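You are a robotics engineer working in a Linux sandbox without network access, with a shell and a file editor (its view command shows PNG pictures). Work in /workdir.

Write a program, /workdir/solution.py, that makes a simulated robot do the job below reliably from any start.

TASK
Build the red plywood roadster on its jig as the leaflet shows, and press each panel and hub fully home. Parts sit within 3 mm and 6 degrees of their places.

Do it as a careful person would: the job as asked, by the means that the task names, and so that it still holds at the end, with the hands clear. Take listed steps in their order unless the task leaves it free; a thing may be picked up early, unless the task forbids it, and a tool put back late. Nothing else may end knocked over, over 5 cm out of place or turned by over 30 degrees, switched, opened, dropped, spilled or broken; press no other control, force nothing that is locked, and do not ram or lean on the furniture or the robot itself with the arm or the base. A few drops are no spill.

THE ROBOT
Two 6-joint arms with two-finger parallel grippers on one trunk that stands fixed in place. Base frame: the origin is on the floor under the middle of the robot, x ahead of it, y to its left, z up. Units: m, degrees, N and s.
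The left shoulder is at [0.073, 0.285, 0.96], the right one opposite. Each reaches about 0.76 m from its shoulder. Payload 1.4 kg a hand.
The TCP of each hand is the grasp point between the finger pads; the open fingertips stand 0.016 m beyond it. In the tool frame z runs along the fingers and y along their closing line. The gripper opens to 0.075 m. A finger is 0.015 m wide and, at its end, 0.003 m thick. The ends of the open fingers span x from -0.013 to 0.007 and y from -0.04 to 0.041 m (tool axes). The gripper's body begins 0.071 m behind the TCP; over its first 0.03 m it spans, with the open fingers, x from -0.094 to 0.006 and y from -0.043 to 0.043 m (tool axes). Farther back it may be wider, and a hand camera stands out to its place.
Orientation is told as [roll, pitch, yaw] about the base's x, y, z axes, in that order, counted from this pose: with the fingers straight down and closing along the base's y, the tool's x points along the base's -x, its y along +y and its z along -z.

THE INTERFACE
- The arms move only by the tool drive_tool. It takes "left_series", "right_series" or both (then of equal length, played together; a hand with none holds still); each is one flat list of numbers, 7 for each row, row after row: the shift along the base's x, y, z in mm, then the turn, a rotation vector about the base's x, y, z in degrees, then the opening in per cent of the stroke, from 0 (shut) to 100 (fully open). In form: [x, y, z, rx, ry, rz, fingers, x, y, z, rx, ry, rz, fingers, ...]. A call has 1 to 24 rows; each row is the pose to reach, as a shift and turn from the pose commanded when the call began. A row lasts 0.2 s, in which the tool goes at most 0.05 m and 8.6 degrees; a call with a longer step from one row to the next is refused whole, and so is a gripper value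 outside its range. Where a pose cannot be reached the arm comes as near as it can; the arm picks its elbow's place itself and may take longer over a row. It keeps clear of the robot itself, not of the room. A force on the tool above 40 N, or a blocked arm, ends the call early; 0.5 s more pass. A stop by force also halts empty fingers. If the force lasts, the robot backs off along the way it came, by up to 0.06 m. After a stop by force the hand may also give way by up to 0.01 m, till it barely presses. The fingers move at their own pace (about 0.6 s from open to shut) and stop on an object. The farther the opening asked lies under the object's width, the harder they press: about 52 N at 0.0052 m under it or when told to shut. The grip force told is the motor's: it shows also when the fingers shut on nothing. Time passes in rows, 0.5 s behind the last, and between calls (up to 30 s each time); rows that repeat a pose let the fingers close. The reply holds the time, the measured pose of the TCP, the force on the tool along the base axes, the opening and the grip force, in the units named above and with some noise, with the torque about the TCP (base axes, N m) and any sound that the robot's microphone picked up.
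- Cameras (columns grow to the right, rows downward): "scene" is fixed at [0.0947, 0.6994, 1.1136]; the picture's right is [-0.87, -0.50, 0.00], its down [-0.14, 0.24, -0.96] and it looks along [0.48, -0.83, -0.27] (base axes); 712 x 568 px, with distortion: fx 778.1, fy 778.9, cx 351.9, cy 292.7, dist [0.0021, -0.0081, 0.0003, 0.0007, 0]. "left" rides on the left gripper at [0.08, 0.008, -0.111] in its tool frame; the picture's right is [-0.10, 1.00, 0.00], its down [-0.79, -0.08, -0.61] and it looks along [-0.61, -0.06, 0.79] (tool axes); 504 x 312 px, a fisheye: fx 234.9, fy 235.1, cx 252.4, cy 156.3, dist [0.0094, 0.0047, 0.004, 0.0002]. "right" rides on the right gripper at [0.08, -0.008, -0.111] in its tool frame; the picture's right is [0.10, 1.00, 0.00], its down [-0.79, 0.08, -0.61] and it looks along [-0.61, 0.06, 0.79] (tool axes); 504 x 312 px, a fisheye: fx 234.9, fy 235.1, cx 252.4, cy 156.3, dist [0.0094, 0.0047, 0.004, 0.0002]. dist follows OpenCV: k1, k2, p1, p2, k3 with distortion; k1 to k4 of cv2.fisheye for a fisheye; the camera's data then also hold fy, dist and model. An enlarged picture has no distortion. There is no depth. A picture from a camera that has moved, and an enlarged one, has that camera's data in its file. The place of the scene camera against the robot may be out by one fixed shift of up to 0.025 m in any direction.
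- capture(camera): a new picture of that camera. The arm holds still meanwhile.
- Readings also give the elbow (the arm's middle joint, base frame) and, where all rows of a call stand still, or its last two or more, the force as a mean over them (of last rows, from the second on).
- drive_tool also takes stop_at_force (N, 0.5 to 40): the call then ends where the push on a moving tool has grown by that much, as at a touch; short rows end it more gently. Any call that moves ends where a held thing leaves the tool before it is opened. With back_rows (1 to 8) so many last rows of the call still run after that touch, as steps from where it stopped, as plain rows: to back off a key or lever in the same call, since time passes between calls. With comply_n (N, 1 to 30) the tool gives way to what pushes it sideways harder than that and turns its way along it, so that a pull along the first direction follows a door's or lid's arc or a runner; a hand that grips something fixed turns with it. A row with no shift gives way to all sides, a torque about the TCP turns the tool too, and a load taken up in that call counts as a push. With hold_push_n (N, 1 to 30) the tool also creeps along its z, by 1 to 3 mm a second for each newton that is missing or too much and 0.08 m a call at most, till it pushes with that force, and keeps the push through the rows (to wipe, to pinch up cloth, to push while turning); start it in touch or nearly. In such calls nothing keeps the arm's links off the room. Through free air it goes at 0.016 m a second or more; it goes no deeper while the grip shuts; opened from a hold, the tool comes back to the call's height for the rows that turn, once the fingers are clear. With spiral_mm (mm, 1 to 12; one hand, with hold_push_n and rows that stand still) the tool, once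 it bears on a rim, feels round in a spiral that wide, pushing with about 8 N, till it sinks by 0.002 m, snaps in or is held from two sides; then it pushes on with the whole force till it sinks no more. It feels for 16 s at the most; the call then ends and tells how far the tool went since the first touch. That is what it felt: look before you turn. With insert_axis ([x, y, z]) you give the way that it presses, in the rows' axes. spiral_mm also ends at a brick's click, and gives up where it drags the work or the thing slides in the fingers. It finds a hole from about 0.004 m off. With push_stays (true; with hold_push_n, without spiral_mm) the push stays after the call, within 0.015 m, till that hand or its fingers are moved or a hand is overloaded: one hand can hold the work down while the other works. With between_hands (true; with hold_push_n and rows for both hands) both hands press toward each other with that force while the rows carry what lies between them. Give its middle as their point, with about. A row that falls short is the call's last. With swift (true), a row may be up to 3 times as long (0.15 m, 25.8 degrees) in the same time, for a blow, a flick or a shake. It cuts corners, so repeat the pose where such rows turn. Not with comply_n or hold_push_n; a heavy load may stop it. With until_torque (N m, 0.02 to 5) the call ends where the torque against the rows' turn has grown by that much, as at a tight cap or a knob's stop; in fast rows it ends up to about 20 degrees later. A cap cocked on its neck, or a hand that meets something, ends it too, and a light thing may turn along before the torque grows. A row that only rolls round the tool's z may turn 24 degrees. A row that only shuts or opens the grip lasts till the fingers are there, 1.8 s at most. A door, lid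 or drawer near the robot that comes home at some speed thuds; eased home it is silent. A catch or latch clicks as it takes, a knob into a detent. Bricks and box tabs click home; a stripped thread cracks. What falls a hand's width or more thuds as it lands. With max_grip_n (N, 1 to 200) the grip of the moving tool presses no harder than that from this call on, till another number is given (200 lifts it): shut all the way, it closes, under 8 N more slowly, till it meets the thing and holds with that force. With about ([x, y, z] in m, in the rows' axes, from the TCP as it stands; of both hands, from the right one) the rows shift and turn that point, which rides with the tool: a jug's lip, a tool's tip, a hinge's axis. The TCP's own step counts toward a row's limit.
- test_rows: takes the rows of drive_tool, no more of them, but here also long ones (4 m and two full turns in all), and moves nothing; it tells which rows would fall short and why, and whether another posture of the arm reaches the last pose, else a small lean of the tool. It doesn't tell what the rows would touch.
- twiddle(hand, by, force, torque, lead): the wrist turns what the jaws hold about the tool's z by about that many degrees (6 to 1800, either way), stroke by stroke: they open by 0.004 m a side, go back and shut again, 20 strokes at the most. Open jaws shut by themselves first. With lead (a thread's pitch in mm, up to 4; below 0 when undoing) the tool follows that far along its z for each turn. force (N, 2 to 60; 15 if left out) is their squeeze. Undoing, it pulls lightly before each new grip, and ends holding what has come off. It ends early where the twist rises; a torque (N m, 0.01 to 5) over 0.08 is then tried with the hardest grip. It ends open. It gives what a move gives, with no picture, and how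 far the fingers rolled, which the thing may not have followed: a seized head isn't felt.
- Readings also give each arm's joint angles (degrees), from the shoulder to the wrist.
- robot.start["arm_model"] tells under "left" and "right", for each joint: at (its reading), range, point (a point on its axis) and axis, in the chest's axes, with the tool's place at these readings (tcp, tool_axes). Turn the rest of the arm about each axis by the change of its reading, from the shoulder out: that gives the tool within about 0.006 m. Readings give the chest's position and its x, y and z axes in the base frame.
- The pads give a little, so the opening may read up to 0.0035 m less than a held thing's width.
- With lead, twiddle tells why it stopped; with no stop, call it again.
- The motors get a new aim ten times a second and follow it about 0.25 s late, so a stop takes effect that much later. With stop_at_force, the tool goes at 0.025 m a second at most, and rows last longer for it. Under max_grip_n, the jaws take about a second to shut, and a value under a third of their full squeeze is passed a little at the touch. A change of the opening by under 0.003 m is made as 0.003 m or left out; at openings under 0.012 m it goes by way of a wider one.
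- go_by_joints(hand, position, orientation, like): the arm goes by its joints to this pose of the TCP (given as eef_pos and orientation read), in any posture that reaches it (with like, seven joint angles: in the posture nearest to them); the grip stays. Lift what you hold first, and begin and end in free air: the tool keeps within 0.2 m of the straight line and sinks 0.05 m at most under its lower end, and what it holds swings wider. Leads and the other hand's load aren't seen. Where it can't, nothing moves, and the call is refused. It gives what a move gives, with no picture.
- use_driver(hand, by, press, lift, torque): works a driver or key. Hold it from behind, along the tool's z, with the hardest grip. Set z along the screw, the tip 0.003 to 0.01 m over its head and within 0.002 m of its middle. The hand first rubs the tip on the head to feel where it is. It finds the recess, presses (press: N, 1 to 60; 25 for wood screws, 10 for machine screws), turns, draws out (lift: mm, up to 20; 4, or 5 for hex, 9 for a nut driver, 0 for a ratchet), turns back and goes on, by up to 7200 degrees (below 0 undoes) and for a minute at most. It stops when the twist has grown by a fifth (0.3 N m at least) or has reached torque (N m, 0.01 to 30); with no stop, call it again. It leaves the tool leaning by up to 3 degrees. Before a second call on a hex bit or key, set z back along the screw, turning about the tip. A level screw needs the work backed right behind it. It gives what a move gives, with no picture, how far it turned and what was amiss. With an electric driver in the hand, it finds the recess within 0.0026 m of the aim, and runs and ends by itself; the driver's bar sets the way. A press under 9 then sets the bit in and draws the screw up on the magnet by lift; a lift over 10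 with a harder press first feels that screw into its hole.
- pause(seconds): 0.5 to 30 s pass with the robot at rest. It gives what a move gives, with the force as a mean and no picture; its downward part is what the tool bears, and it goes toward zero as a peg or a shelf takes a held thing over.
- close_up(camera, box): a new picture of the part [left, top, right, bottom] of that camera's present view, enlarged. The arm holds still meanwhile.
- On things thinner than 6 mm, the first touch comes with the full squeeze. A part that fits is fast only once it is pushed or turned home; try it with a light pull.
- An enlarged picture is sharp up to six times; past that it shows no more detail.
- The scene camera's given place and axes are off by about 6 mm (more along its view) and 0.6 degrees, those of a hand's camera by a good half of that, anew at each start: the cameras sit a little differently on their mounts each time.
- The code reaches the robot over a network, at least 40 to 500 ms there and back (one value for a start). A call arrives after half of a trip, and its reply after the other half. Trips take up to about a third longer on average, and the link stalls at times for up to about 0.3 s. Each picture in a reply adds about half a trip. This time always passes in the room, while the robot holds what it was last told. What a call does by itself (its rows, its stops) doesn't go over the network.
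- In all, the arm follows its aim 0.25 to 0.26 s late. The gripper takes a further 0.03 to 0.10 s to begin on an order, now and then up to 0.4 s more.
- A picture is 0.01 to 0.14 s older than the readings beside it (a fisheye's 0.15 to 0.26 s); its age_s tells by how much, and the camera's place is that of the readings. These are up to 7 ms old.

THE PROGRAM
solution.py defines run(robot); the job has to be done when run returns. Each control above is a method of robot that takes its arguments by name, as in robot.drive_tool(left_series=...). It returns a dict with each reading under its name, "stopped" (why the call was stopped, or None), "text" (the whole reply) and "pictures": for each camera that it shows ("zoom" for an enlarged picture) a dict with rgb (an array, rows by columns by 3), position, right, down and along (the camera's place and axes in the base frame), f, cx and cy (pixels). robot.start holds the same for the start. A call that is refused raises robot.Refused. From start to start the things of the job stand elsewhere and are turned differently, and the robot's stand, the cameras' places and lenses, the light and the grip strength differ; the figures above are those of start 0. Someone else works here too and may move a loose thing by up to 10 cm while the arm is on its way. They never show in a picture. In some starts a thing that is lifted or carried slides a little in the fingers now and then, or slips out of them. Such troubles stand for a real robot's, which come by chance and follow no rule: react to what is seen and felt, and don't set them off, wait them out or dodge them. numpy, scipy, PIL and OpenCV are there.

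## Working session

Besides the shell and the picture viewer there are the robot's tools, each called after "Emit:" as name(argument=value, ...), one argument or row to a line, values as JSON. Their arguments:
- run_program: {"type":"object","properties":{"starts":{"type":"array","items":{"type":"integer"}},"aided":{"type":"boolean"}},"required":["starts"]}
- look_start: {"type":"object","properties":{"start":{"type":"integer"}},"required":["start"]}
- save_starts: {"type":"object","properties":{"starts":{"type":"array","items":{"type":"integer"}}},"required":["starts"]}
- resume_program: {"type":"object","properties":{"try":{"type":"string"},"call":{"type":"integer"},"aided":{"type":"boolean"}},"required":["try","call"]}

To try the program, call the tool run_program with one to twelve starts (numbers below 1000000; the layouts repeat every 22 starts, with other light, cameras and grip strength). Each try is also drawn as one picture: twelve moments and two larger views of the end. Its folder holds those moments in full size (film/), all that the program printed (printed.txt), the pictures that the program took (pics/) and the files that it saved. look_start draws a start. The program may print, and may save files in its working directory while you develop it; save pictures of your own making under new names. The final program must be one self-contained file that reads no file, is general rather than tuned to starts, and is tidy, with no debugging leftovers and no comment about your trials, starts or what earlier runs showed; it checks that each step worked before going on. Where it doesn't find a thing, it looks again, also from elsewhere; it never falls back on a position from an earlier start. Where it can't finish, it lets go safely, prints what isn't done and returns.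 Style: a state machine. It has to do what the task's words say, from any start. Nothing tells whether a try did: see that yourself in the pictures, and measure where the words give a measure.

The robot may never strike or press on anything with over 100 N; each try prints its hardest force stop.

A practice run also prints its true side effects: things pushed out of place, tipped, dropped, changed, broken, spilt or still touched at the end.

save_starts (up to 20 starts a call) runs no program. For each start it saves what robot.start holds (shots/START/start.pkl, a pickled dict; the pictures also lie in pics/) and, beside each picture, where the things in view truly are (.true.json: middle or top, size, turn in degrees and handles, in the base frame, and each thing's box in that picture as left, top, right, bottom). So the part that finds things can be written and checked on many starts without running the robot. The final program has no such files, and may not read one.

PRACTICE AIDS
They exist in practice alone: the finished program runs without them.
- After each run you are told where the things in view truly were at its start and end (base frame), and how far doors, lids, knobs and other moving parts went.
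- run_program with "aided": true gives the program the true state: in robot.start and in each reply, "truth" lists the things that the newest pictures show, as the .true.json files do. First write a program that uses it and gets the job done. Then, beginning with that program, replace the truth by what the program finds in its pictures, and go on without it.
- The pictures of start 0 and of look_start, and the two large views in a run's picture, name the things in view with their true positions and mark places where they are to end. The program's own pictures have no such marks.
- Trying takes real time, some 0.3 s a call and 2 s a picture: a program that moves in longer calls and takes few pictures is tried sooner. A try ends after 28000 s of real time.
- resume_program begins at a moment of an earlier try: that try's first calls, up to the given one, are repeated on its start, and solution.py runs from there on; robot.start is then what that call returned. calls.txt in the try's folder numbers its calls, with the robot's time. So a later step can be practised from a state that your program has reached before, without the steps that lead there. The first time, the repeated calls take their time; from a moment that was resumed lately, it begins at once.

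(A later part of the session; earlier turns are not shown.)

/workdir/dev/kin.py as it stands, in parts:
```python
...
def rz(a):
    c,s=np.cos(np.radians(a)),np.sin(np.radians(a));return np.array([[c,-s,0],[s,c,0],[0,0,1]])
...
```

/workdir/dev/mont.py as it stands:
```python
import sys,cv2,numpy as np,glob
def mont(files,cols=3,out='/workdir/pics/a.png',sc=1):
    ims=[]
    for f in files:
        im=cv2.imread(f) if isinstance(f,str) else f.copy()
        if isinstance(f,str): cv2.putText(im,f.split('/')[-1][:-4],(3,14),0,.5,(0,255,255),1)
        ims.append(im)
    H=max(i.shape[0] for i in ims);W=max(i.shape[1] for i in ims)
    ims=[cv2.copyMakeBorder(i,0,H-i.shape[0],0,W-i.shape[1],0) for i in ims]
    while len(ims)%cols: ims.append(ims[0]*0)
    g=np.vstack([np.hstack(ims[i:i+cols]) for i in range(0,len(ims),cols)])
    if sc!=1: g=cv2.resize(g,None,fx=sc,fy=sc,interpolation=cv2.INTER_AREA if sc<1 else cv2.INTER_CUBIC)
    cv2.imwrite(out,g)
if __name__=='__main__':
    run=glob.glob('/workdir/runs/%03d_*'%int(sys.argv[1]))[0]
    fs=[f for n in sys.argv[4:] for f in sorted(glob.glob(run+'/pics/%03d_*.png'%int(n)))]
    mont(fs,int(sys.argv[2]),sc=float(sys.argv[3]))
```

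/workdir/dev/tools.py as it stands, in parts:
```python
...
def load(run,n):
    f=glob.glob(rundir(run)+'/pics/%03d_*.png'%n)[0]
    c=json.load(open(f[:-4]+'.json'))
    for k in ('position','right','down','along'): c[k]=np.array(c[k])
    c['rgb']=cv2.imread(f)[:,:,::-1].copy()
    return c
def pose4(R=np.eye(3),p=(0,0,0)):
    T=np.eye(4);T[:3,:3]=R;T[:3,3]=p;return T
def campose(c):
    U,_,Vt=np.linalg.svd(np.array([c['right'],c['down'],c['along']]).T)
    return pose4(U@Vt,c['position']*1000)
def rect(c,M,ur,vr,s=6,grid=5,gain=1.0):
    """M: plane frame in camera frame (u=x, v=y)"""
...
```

View /workdir/pics/a.png

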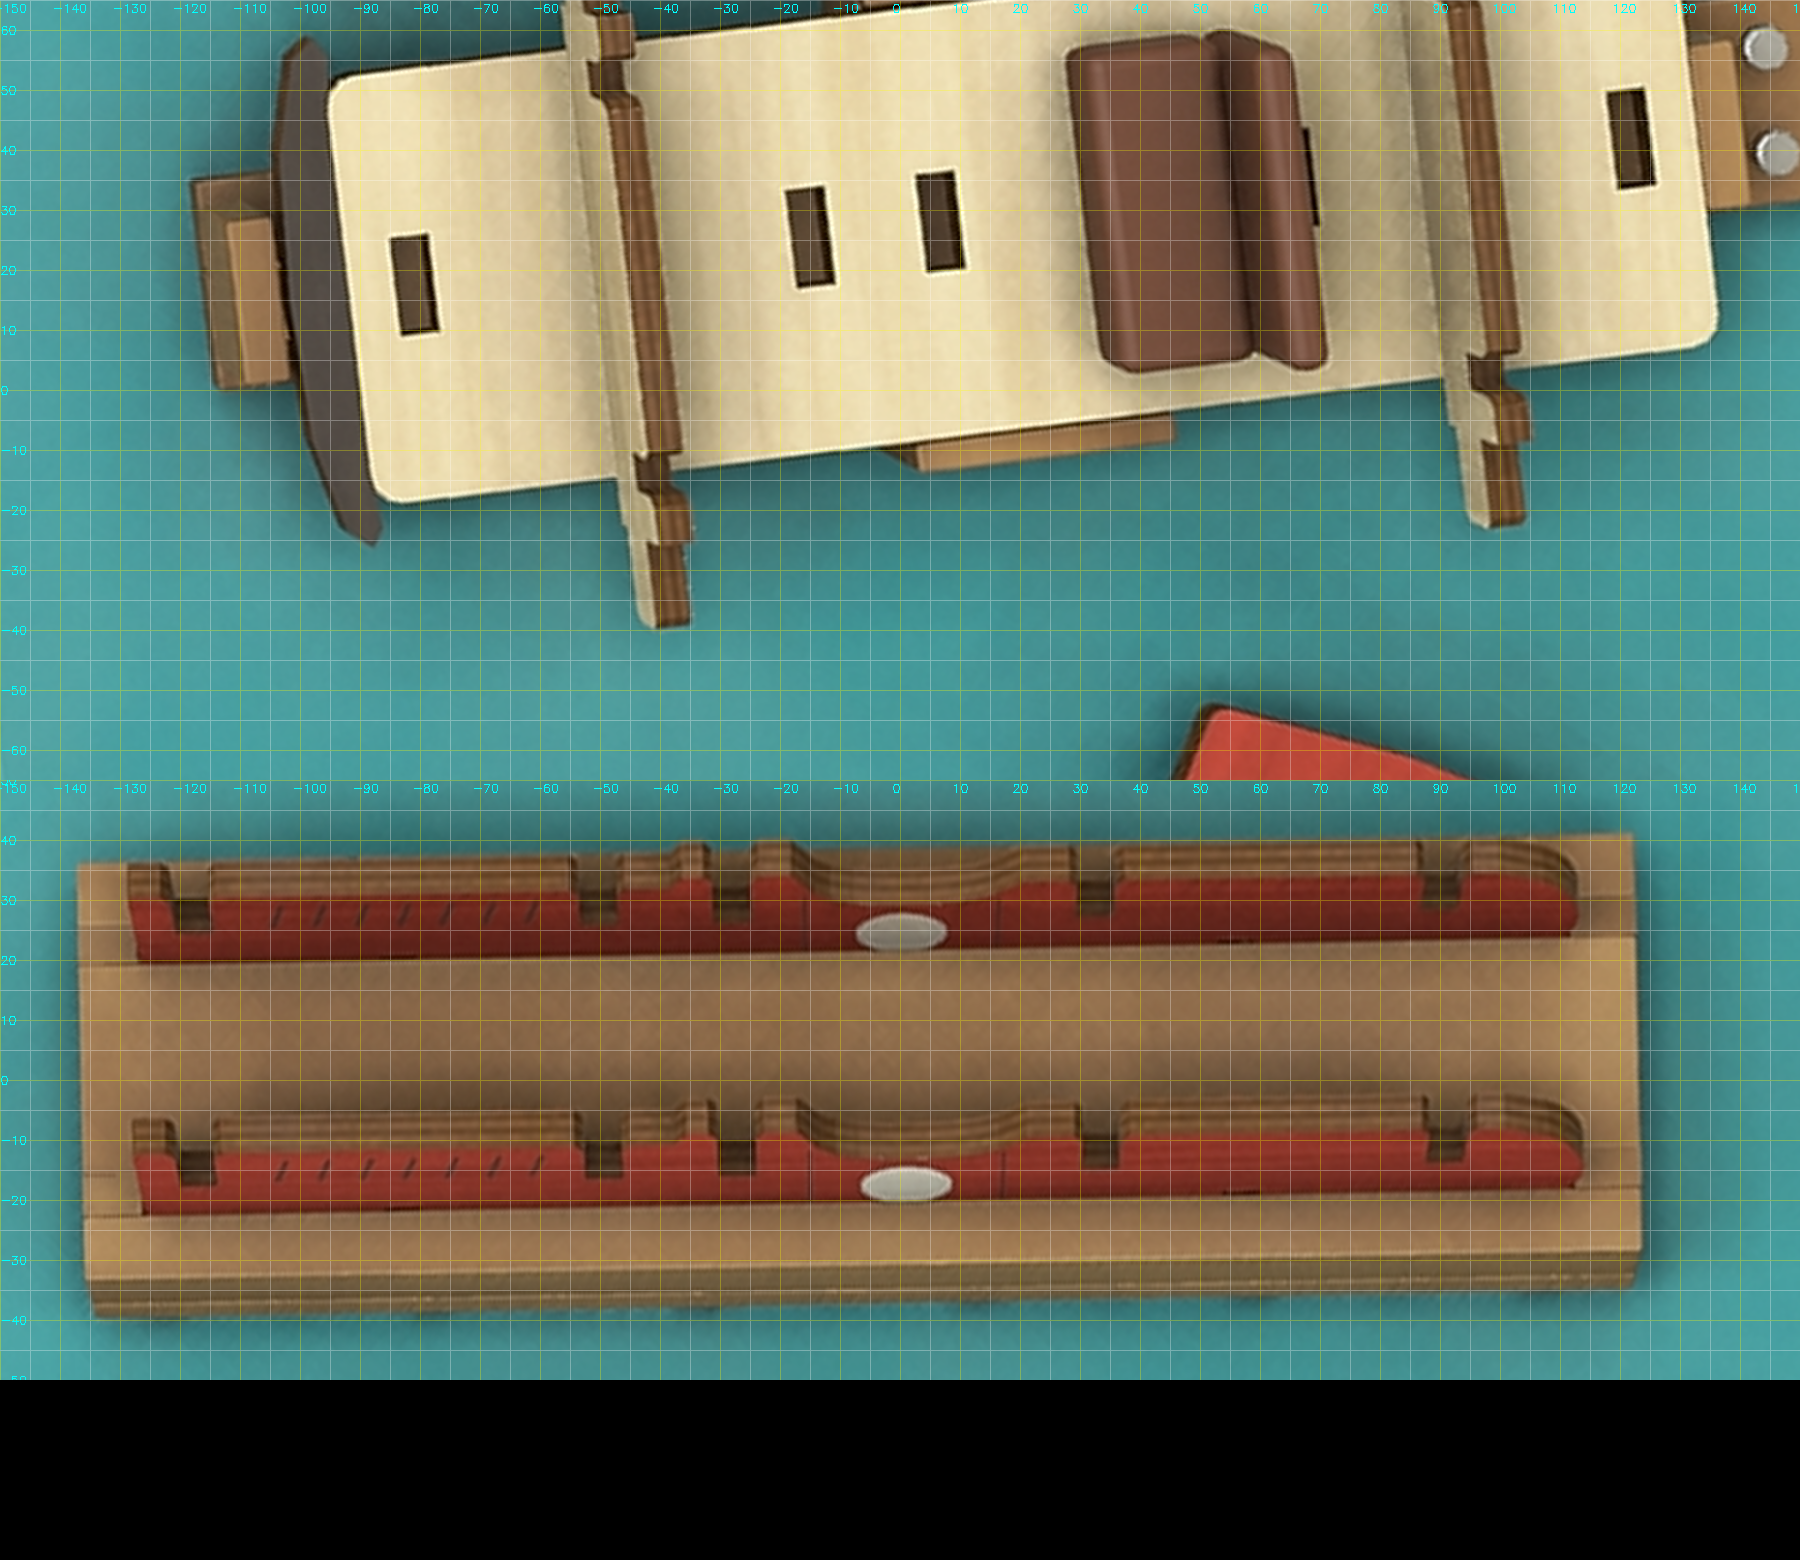

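View /workdir/pics/b.png

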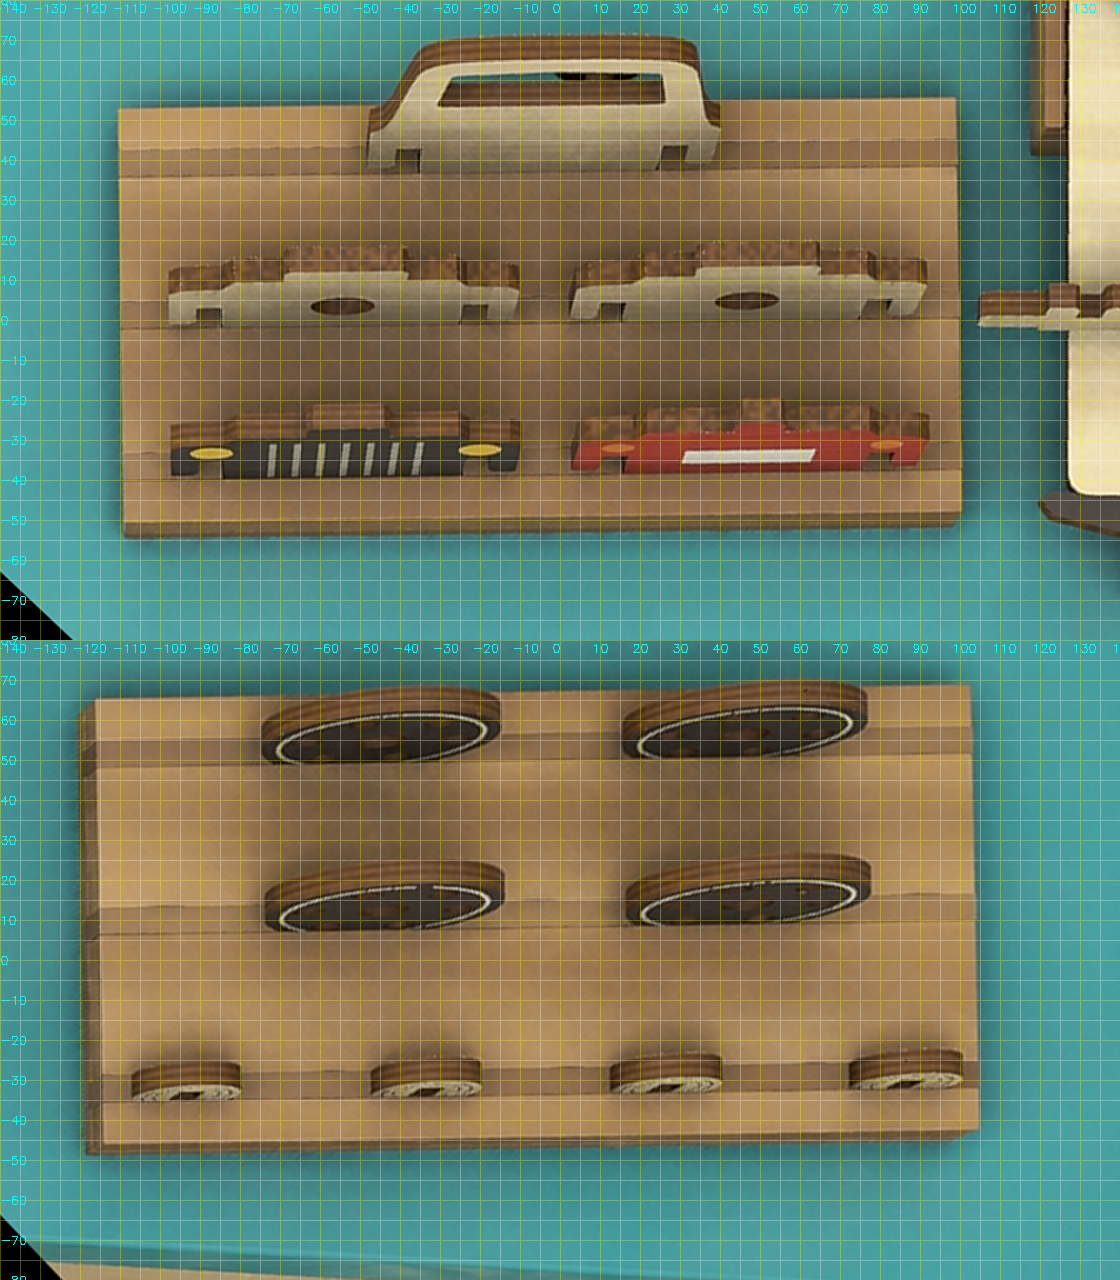

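```bash
mkdir -p /workdir/src && cd /workdir/src && cat > 10_geometry.py <<'EOF'
"""Builds the red plywood roadster on its jig.

Lengths are in mm, angles in degrees, poses are 4 x 4 matrices in the base frame.

Every part is known as a cut-out of plywood. The hand cameras match these shapes against their pictures, which tells
where a hand truly is, how a part lies in the fingers and whether it has gone home. The arms are steered on that.
"""
import itertools

import cv2
import numpy as np
from scipy.spatial.transform import Rotation

# ---------------------------------------------------------------------------------------------------------- geometry

X, Y, Z = np.eye(3)


def turn(vector):
    """The pose that turns by a rotation vector."""
    pose = np.eye(4)
    pose[:3, :3] = cv2.Rodrigues(np.radians(np.asarray(vector, float)))[0]
    return pose


def shift(x, y=None, z=None):
    pose = np.eye(4)
    pose[:3, 3] = x if y is None else (x, y, z)
    return pose


def frame(u, v, origin=(0, 0, 0)):
    """The pose whose first two axes are u and v."""
    pose = shift(origin)
    pose[:3, :3] = np.array([u, v, np.cross(u, v)], float).T
    return pose


def inverse(pose):
    result = np.eye(4)
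    result[:3, :3] = pose[:3, :3].T
    result[:3, 3] = -pose[:3, :3].T @ pose[:3, 3]
    return result


def apply(pose, points):
    return np.asarray(points, float) @ pose[:3, :3].T + pose[:3, 3]


def twist(motion, pivot):
    """The pose that turns by motion[3:] about the pivot and shifts it by motion[:3]."""
    return shift(pivot + motion[:3]) @ turn(motion[3:]) @ shift(-pivot)


def difference(to, start):
    """Shift and rotation vector that take one pose to another."""
    rotation = Rotation.from_matrix(to[:3, :3] @ start[:3, :3].T)
    return np.r_[to[:3, 3] - start[:3, 3], rotation.as_rotvec(degrees=True)]


def moved(pose, motion):
    return twist(np.asarray(motion, float), pose[:3, 3]) @ pose


def norm(vectors):
    return np.linalg.norm(vectors, axis=-1)


def unit(vectors):
    return vectors / np.maximum(norm(vectors), 1e-12)[..., None]


def heading(vector):
    return np.degrees(np.arctan2(vector[1], vector[0]))


def spread(shifts, turns, axes=None):
    """Covariance of a motion, from standard deviations along and about the axes of a pose."""
    deviations = np.r_[np.ones(3) * shifts, np.ones(3) * turns]
    basis = np.kron(np.eye(2), np.eye(3) if axes is None else axes[:3, :3])
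    return basis @ np.diag(deviations ** 2) @ basis.T


EOF
cat > 20_solids.py <<'EOF'
# ------------------------------------------------------------------------------------------------------------ solids

(NOTHING, TABLE, PALE, BURNT, BEECH, RED, BLACK, WHITE, YELLOW, ORANGE, LEATHER, METAL, HAND) = range(13)
COLOURS = np.array([(0, 0, 0), (62, 155, 160), (228, 208, 160), (112, 72, 42), (172, 128, 80), (178, 52, 42),
                    (66, 58, 58), (232, 230, 220), (235, 195, 55), (225, 130, 45), (112, 66, 54), (190, 190, 190),
                    (66, 66, 66)], float)


def arc(u, v, radius, start, end, count):
    angles = np.radians(np.linspace(start, end, count))
    return list(zip(u + radius * np.cos(angles), v + radius * np.sin(angles)))


def circle(u, v, radius, count=24):
    return arc(u, v, radius, 0, 360, count + 1)[:-1]


def rectangle(u0, u1, v0, v1):
    return [(u0, v0), (u1, v0), (u1, v1), (u0, v1)]


def mirrored(half):
    """An outline from its right half, given from the bottom up."""
    return list(half) + [(-u, v) for u, v in half[::-1] if u]


def wound(points, sense):
    ring = np.array(points, float)
    after = np.roll(ring, -1, axis=0)
    area = np.sum(ring[:, 0] * after[:, 1] - ring[:, 1] * after[:, 0])
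    return ring if area * sense > 0 else ring[::-1]


class Slab:
    """A flat cut-out: an outline with holes in the u-v plane of its frame, and prints on both faces."""

    def __init__(self, outline, holes=(), prints=(), thickness=6.0, face=PALE, rim=BURNT, pose=None, sharp=True):
        self.pose = np.eye(4) if pose is None else pose
        self.half, self.face, self.rim, self.sharp = thickness / 2, face, rim, sharp
        self.rings = [wound(outline, 1)] + [wound(hole, -1) for hole in holes]
        self.prints = [(wound(ring, 1), colour) for ring, colour in prints]
        self.starts = np.vstack(self.rings)
        self.runs = np.vstack([np.roll(ring, -1, axis=0) - ring for ring in self.rings])
        self.normals = unit(self.runs[:, ::-1] * (1, -1))
        self.low = np.r_[self.starts.min(0), -self.half]
        self.high = np.r_[self.starts.max(0), self.half]
        self.scale = min(20.0, 1000 / np.sqrt(np.prod((self.high - self.low)[:2])))
        self.map = self.painted()

    def painted(self):
        width, height = ((self.high - self.low)[:2] * self.scale).astype(int) + 2
        picture = np.zeros((height, width), np.uint8)
        layers = [(self.rings[0], self.face)] + self.prints + [(ring, NOTHING) for ring in self.rings[1:]]
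        for ring, colour in layers:
            corners = np.round((ring - self.low[:2]) * self.scale * 16).astype(np.int32)
            cv2.fillPoly(picture, [corners], int(colour), shift=4)
        return picture

    def colour_at(self, points):
        cells = np.round((points - self.low[:2]) * self.scale).astype(int)
        inside = (cells >= 0).all(1) & (cells < self.map.shape[::-1]).all(1)
        colours = np.zeros(len(points), np.uint8)
        colours[inside] = self.map[cells[inside, 1], cells[inside, 0]]
        return colours

    def hit(self, origin, rays, limit):
        """Which rays meet the slab nearer than their limit, with depth, colour and normal there."""
        rays = np.where(np.abs(rays) < 1e-9, 1e-9, rays)
        first, second = (self.low - origin) / rays, (self.high - origin) / rays
        enter, leave = np.minimum(first, second).max(1), np.maximum(first, second).min(1)
        chosen = np.flatnonzero((enter <= leave) & (leave > 0) & (enter < limit))
        rays = rays[chosen]
        depth, colour, normal = np.full(len(chosen), np.inf), np.zeros(len(chosen), np.uint8), np.zeros_like(rays)
        if len(chosen) and abs(origin[2]) > self.half:
            reach = (np.sign(origin[2]) * self.half - origin[2]) / rays[:, 2]
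            colour = self.colour_at(origin[:2] + reach[:, None] * rays[:, :2])
            depth[colour > 0] = reach[colour > 0]
            normal[:, 2] = np.sign(origin[2])
        rest = np.flatnonzero(colour == 0)
        facing = np.flatnonzero(np.sum((origin[:2] - self.starts) * self.normals, 1) > 0)
        if len(rest) and len(facing):
            to, run, ray = self.starts[facing] - origin[:2], self.runs[facing], rays[rest, None]
            cross = ray[..., 0] * run[:, 1] - ray[..., 1] * run[:, 0] + 1e-12
            reach = (to[:, 0] * run[:, 1] - to[:, 1] * run[:, 0]) / cross
            along = (to[:, 0] * ray[..., 1] - to[:, 1] * ray[..., 0]) / cross
            missed = (along < 0) | (along > 1) | (reach <= 0) | (np.abs(origin[2] + reach * ray[..., 2]) > self.half)
            reach[missed] = np.inf
            depth[rest], colour[rest] = reach.min(1), self.rim
            normal[rest] = np.c_[self.normals[facing[reach.argmin(1)]], np.zeros(len(rest))]
        nearer = depth < limit[chosen]
        return chosen[nearer], depth[nearer], colour[nearer], normal[nearer]

    def lines(self):
        """The edges that can show in a picture, as pairs of points in the frame of the body."""
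        pairs = []
        for ring in self.rings + [ring for ring, _ in self.prints]:
            for w in (-self.half, self.half):
                corners = np.c_[ring, np.full(len(ring), w)]
                pairs += zip(corners, np.roll(corners, -1, axis=0))
        for ring in self.rings:
            runs = unit(np.roll(ring, -1, axis=0) - ring)
            for corner in ring[np.sum(runs * np.roll(runs, 1, axis=0), 1) < 0.87]:
                pairs.append((np.r_[corner, -self.half], np.r_[corner, self.half]))
        return apply(self.pose, pairs)

    def distance(self, points):
        """How far points, in the frame of the body, lie outside the slab."""
        points = apply(inverse(self.pose), points)
        result = norm(np.maximum(np.maximum(self.low - points, points - self.high), 0))
        near = np.flatnonzero(result < 25)
        if len(near):
            to = points[near, None, :2] - self.starts
            share = np.clip(np.sum(to * self.runs, 2) / np.sum(self.runs ** 2, 1), 0, 1)
            across = norm(to - share[..., None] * self.runs).min(1)
            across[self.colour_at(points[near, :2]) > 0] *= -1
            above = np.abs(points[near, 2]) - self.half
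            outside = np.hypot(np.maximum(across, 0), np.maximum(above, 0))
            result[near] = outside + np.minimum(np.maximum(across, above), 0)
        return result


def block(x0, x1, y0, y1, z0, z1, colour, sharp=True):
    return Slab(rectangle(x0, x1, y0, y1), thickness=z1 - z0, face=colour, rim=colour,
                pose=shift(0, 0, (z0 + z1) / 2), sharp=sharp)


class Shape:
    """Slabs joined rigidly, with points along their edges."""

    def __init__(self, *slabs):
        self.slabs = slabs
        points, tangents, sharp, self.line_of = [], [], [], []
        for number, slab in enumerate(slabs):
            for line, (start, end) in enumerate(slab.lines()):
                count = max(1, int(norm(end - start) / (1.0 if slab.sharp else 3.0)))
                points.append(start + (np.arange(count)[:, None] + 0.5) / count * (end - start))
                tangents += [unit(end - start)] * count
                sharp += [slab.sharp] * count
        order = np.random.default_rng(0).permutation(len(sharp))
        self.points, self.tangents = np.vstack(points)[order], np.array(tangents)[order]
        self.sharp = np.array(sharp)[order]
        self.middle = (self.points.min(0) + self.points.max(0)) / 2
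        self.radius = norm(self.points - self.middle).max() + 1


class Body:
    """A shape at a pose, which is counted from its carrier if it has one."""

    def __init__(self, name, shape, local=None, carrier=None):
        self.name, self.shape, self.carrier = name, shape, carrier
        self.local = np.eye(4) if local is None else local

    @property
    def pose(self):
        return self.local if self.carrier is None else self.carrier.pose @ self.local

    @pose.setter
    def pose(self, pose):
        self.local = pose if self.carrier is None else inverse(self.carrier.pose) @ pose

    @property
    def middle(self):
        return apply(self.pose, self.shape.middle)

    def attach(self, carrier):
        pose = self.pose
        self.carrier = carrier
        self.pose = pose

    def distance(self, points, within=60):
        """How far the nearest of the points lies outside the body."""
        local = apply(inverse(self.pose), points)
        local = local[norm(local - self.shape.middle) < self.shape.radius + within]
        return min(slab.distance(local).min() for slab in self.shape.slabs) if len(local) else within


def cast(bodies, origin, rays):
    """Depth, material, normal and body number of the first thing on each ray."""
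    depth, colour = np.full(len(rays), np.inf), np.zeros(len(rays), np.uint8)
    normal, owner = np.zeros_like(rays), np.full(len(rays), -1)
    for number, body in enumerate(bodies):
        to = body.middle - origin
        near = np.flatnonzero(norm(np.cross(rays, to)) < body.shape.radius)
        for slab in body.shape.slabs if len(near) else ():
            pose = body.pose @ slab.pose
            hit, reach, material, facing = slab.hit(apply(inverse(pose), origin), rays[near] @ pose[:3, :3],
                                                    depth[near])
            hit = near[hit]
            depth[hit], colour[hit], normal[hit], owner[hit] = reach, material, facing @ pose[:3, :3].T, number
    return depth, colour, normal, owner


def shaded(colour, normal):
    return COLOURS[colour] * (0.66 + 0.34 * normal[:, 2:])


EOF
cat > 40_vision.py <<'EOF'
# ------------------------------------------------------------------------------------------------------------ vision

def tones(rgb):
    """Brightness and two colour ratios, on a scale that shade and colour cast only shift."""
    red, green, blue = np.moveaxis(np.log(np.maximum(rgb, 0) + 12.0), -1, 0)
    return np.stack([(red + green + blue) * 0.25, red - green, (blue - green) * 0.8], -1)


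def agreement(seen, expected):
    """From 0 to 1: how well a change of tones across an edge agrees with the expected one."""
    seen_size, expected_size = norm(seen) + 1e-6, norm(expected) + 1e-6
    cosine = np.sum(seen * expected, -1) / (seen_size * expected_size)
    ratio = np.minimum(np.minimum(seen_size / expected_size * 1.8, expected_size / seen_size * 2.5), 1)
    return np.clip((cosine - 0.2) / 0.65, 0, 1) * ratio


class View:
    """A picture, with the camera that took it."""

    def __init__(self, picture, camera):
        self.camera = camera
        self.rgb = cv2.GaussianBlur(np.asarray(picture["rgb"], np.float32), (0, 0), 0.7)
        self.size = np.array(self.rgb.shape[1::-1])
        self.focal = np.array([picture["f"], picture.get("fy", picture["f"])])
        self.centre = np.array([picture["cx"], picture["cy"]]) - 0.5
        self.bend = np.r_[np.asarray(picture["dist"])[::-1], 1] if picture.get("model") == "fisheye" else None

    def project(self, points):
        local = apply(inverse(self.camera.pose), points)
        if self.bend is None:
            return self.centre + self.focal * local[..., :2] / np.maximum(local[..., 2:], 1)
        angle = np.arctan2(norm(local[..., :2]), local[..., 2])[..., None]
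        return self.centre + self.focal * unit(local[..., :2]) * angle * np.polyval(self.bend, angle ** 2)

    def rays(self, pixels):
        flat = (pixels - self.centre) / self.focal
        if self.bend is None:
            local = unit(np.c_[flat, np.ones(len(flat))])
        else:
            angle = radius = norm(flat)[:, None]
            for _ in range(5):
                angle = radius / np.polyval(self.bend, np.minimum(angle, 1.4) ** 2)
            local = np.c_[unit(flat) * np.sin(angle), np.cos(angle)]
        return local @ self.camera.pose[:3, :3].T

    def shows(self, pixels, margin=4):
        inside = (pixels > margin).all(-1) & (pixels < self.size - 1 - margin).all(-1)
        return inside if self.bend is None else inside & (norm((pixels - self.centre) / self.focal) < 1.05)

    def sample(self, pixels, picture=None):
        pixels = pixels.astype(np.float32)
        return cv2.remap(self.rgb if picture is None else picture, pixels[..., 0], pixels[..., 1], cv2.INTER_LINEAR,
                         borderMode=cv2.BORDER_REPLICATE)


class Outline:
    """Points on the edges of some bodies that a view should show, with the change of tones expected across each."""

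    def __init__(self, view, scene, bodies, gap=2.0, fine=False, cell=4):
        origin = view.camera.pose[:3, 3]
        kept = [body.shape.sharp | (not fine) for body in bodies]
        points = np.vstack([apply(body.pose, body.shape.points[keep]) for body, keep in zip(bodies, kept)])
        tangents = np.vstack([body.shape.tangents[keep] @ body.pose[:3, :3].T for body, keep in zip(bodies, kept)])
        owners = np.repeat(np.arange(len(bodies)), [keep.sum() for keep in kept])
        pixels = view.project(points)
        chosen = np.flatnonzero(view.shows(pixels))
        rays = points[chosen] - origin
        chosen = chosen[cast(scene, origin, unit(rays))[0] > norm(rays) - 0.4]
        along = view.project(points[chosen] + tangents[chosen]) - pixels[chosen]
        across = unit(along)[:, ::-1] * (1, -1)
        keys = np.c_[pixels[chosen] // cell, np.round(np.arctan2(across[:, 1], across[:, 0]) % np.pi * 1.5)]
        first = np.unique(keys, axis=0, return_index=True)[1]
        chosen, across = chosen[first], across[first]

        offsets = np.array([-1.25, -0.4, 0.4, 1.25]) * gap
        probes = pixels[chosen, None] + offsets[:, None] * across[:, None]
        _, colour, normal, _ = cast(scene, origin, view.rays(probes.reshape(-1, 2)))
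        tone = tones(shaded(colour, normal)).reshape(-1, 4, 3)
        step = tone[:, 2] - tone[:, 1]
        clutter = norm(tone[:, 0] - tone[:, 1]) + norm(tone[:, 3] - tone[:, 2])
        good = (norm(step) > 0.2) & (clutter < 0.5 * norm(step)) & (colour.reshape(-1, 4) != NOTHING).all(1)
        if not any(body.shape.slabs[0].face == HAND for body in bodies):
            good &= (colour.reshape(-1, 4) != HAND).all(1)
        chosen = chosen[good]

        self.view, self.gap = view, gap
        self.points, self.pixels, self.owners = points[chosen], pixels[chosen], owners[chosen]
        self.across, self.step = across[good], step[good]
        self.weights = np.clip(norm(self.step) / 0.7, 0, 1)
        self.slopes = np.stack([view.project(self.points + axis) - self.pixels for axis in (X, Y, Z)], -1)

    def flow(self, pivot):
        """How each point moves in the picture when the bodies shift and turn about the pivot."""
        return np.concatenate([self.slopes, np.radians(np.cross((self.points - pivot)[:, None], self.slopes))], -1)

    def search(self, reach, count=4):
        """Finds the likeliest edges in the picture within reach of each point: their offsets and agreements."""
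        margin = int(np.ceil(self.gap)) + 1
        steps = np.arange(-reach - margin, reach + margin + 1)
        line = self.pixels[:, None] + steps[:, None] * self.across[:, None]
        along = self.across[:, None, ::-1] * (1, -1)
        profile = sum(self.view.sample(line + side * along) for side in (-1, 0, 1)) / 3
        slope = norm(np.gradient(profile, axis=1))
        before, here, after = (slope[:, margin + k:len(steps) - margin + k] for k in (-1, 0, 1))
        tone, span = tones(profile), margin - 1
        seen = tone[:, margin + span:len(steps) - margin + span] - tone[:, margin - span:-margin - span]
        score = agreement(seen, self.step[:, None]) * ((here >= before) & (here > after))
        score *= self.view.shows(line[:, margin:-margin], 2)
        offset = steps[margin:-margin] + np.clip(0.5 * (after - before) / (2 * here - before - after + 1e-6), -1, 1)
        best = np.argsort(-score, axis=1)[:, :count]
        self.offsets, self.scores = np.take_along_axis(offset, best, 1), np.take_along_axis(score, best, 1)
        return self

    def matches(self, tolerance):
        return (self.scores * np.exp(-0.5 * (self.offsets / tolerance) ** 2)).max(1)


def settle(outlines, pivot, doubt, done, start, widths):
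    """The motion that brings outlines onto the edges found, given the doubt about a pose already moved by done."""
    rows = np.vstack([np.einsum("ni,nij->nj", outline.across, outline.flow(pivot)) for outline in outlines])
    offsets, scores, weights = (np.concatenate([getattr(outline, name) for outline in outlines])
                                for name in ("offsets", "scores", "weights"))
    prior, motion = np.linalg.inv(doubt), start
    worth = weights * min(0.5, 60 / weights.sum())
    for width in widths:
        misses = offsets - (rows @ motion)[:, None]
        belief = scores * np.exp(-0.5 * (misses / width) ** 2)
        belief *= (worth / (belief.sum(1) + 0.15) / (0.5 * width) ** 2)[:, None]
        information = rows.T @ (rows * belief.sum(1)[:, None]) + prior
        motion = motion + np.linalg.solve(information, rows.T @ (belief * misses).sum(1) - prior @ (motion + done))
    misses = offsets - (rows @ motion)[:, None]
    quality = np.average((scores * np.exp(-0.5 * (misses / 1.2) ** 2)).max(1), weights=weights)
    return motion, quality, np.linalg.inv(information)


def first_guesses(outline, pivot, doubt, count):
    """Motions under which a whole outline lies on like edges of the picture, searched as wide as the doubt goes."""
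    view, chosen = outline.view, np.random.default_rng(0).permutation(len(outline.pixels))[:260]
    flow, across, weights = outline.flow(pivot)[chosen], outline.across[chosen], outline.weights[chosen]
    mean = flow.mean(0)
    scatter = mean @ doubt @ mean.T
    gain = doubt @ mean.T @ np.linalg.inv(scatter)
    rest = doubt - gain @ mean @ doubt
    draws = np.random.default_rng(1).multivariate_normal(np.zeros(6), rest, 16, check_valid="ignore")
    strain = np.sqrt(np.mean(np.einsum("nij,kj->kni", flow, draws) ** 2))
    reach = 2.6 * np.sqrt(np.diag(scatter)) + 2
    stride = max(1.5, reach.max() / 18)
    draws = np.vstack([np.zeros(6), draws[:int(np.clip(8 * (strain / stride - 0.5), 0, 16))]])
    grid = np.stack(np.meshgrid(*[np.arange(-r, r + stride, stride) for r in reach]), -1).reshape(-1, 2)
    distance = np.einsum("ni,ij,nj->n", grid, np.linalg.inv(scatter + np.eye(2)), grid)
    grid, distance = grid[distance < 9], distance[distance < 9]
    tone, span = tones(cv2.GaussianBlur(view.rgb, (0, 0), 0.45 * stride)), max(1.5, 0.9 * stride)
    found = []
    for draw in draws:
        pixels = (outline.pixels[chosen] + flow @ draw)[:, None] + grid
        seen = view.sample(pixels + span * across[:, None], tone) - view.sample(pixels - span * across[:, None], tone)
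        score = weights @ agreement(seen, outline.step[chosen, None]) / weights.sum() - 0.004 * distance
        for _ in range(3):
            best = score.argmax()
            found.append((score[best], draw + gain @ grid[best]))
            score[norm(grid - grid[best]) < 2.5 * stride] = -1
    found.sort(key=lambda guess: -guess[0])
    return [motion for _, motion in found[:count]], stride


class Fit:
    """How well bodies matched a picture, on how much edge, and the doubt that is left."""

    def __init__(self, quality=0.0, support=0.0, doubt=None):
        self.quality, self.support, self.doubt = quality, support, doubt


def align(views, scene, bodies, move, pivot, doubt, guesses=3):
    """Matches bodies to views. move(pose) is to displace the bodies against the cameras by that pose."""

    def outlines(reach, fine):
        found = [Outline(view, scene, bodies, 1.5 if view.bend is not None else 2.0, fine) for view in views]
        return [outline.search(reach) for outline in found if len(outline.pixels) > 5]

    def refine(done, reach, widths, fine):
        found = outlines(reach, fine)
        if not found:
            return done, Fit()
        motion, quality, left = settle(found, pivot, doubt, done, np.zeros(6), widths)
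        move(twist(motion, pivot))
        return done + motion, Fit(quality, sum(outline.weights.sum() for outline in found), left)

    found = outlines(2, False)
    if not found:
        return Fit()
    starts, stride = first_guesses(max(found, key=lambda outline: len(outline.pixels)), pivot, doubt, guesses)
    width = max(2.5, 1.3 * stride)
    trials = []
    for start in starts:
        move(twist(start, pivot))
        done, fit = refine(start, int(2.5 * width), np.geomspace(width, 1.2, 14), False)
        move(inverse(twist(done - start, pivot) @ twist(start, pivot)))
        trials.append((fit.quality - 0.004 * done @ np.linalg.solve(doubt, done), done))
        if fit.quality > 0.72:
            break
    done = max(trials, key=lambda trial: trial[0])[1]
    move(twist(done, pivot))
    done, fit = refine(done, 6, np.geomspace(2.5, 1.0, 10), False)
    return refine(done, 3, np.geomspace(1.3, 0.8, 6), all(view.bend is None for view in views))[1]


EOF
cd ../dev && cat > t3.py <<'EOF'
from tools import *
I=np.linalg.inv
def r(n,M,ur,vr,s=6,g=1.1): c=load(9,n);return rect(c,I(campose(c))@M,ur,vr,s,5,g)
def face(c,yaw,off,z=747):
    u=np.array([np.cos(np.radians(yaw)),np.sin(np.radians(yaw)),0]);v=np.array([0,0,1.]);n=np.cross(u,v)
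    return pose4(np.array([u,v,n]).T,np.array([c[0],c[1],z])+off*n)
mont([r(10,pose4(rz(-118),[560,-30,760]),(-50,50),(-60,60),6),r(10,pose4(rz(-58),[556,-149,760]),(-50,50),(-60,60),6),r(49,face((413,-114),-86,3,775),(-50,50),(-60,60),6,1.5)],3)
ims=[r(n,face((593,406),-84,3),(-135,135),(-15,55),7,1.4) for n in (33,34,35)]
im=np.where((ims[1]>0).all(2,keepdims=True)&(ims[1].sum(2,keepdims=True)>170)|(ims[0].sum(2,keepdims=True)<10),ims[1],np.maximum(ims[0],np.maximum(ims[1],ims[2])))
im=np.maximum(ims[0],np.maximum(ims[1],ims[2]))
c=load(9,28)
M=pose4(rz(1),[492,104,772])@pose4(np.array([[0,-1,0],[0,0,1],[-1,0,0]]).T,[-73,0,0])
mont([im,rect(c,I(campose(c))@M,(-85,85),(-40,40),7,5,1.2)],1,'/workdir/pics/b.png')
EOF
python3 t3.py
```

```text
(no output)
```

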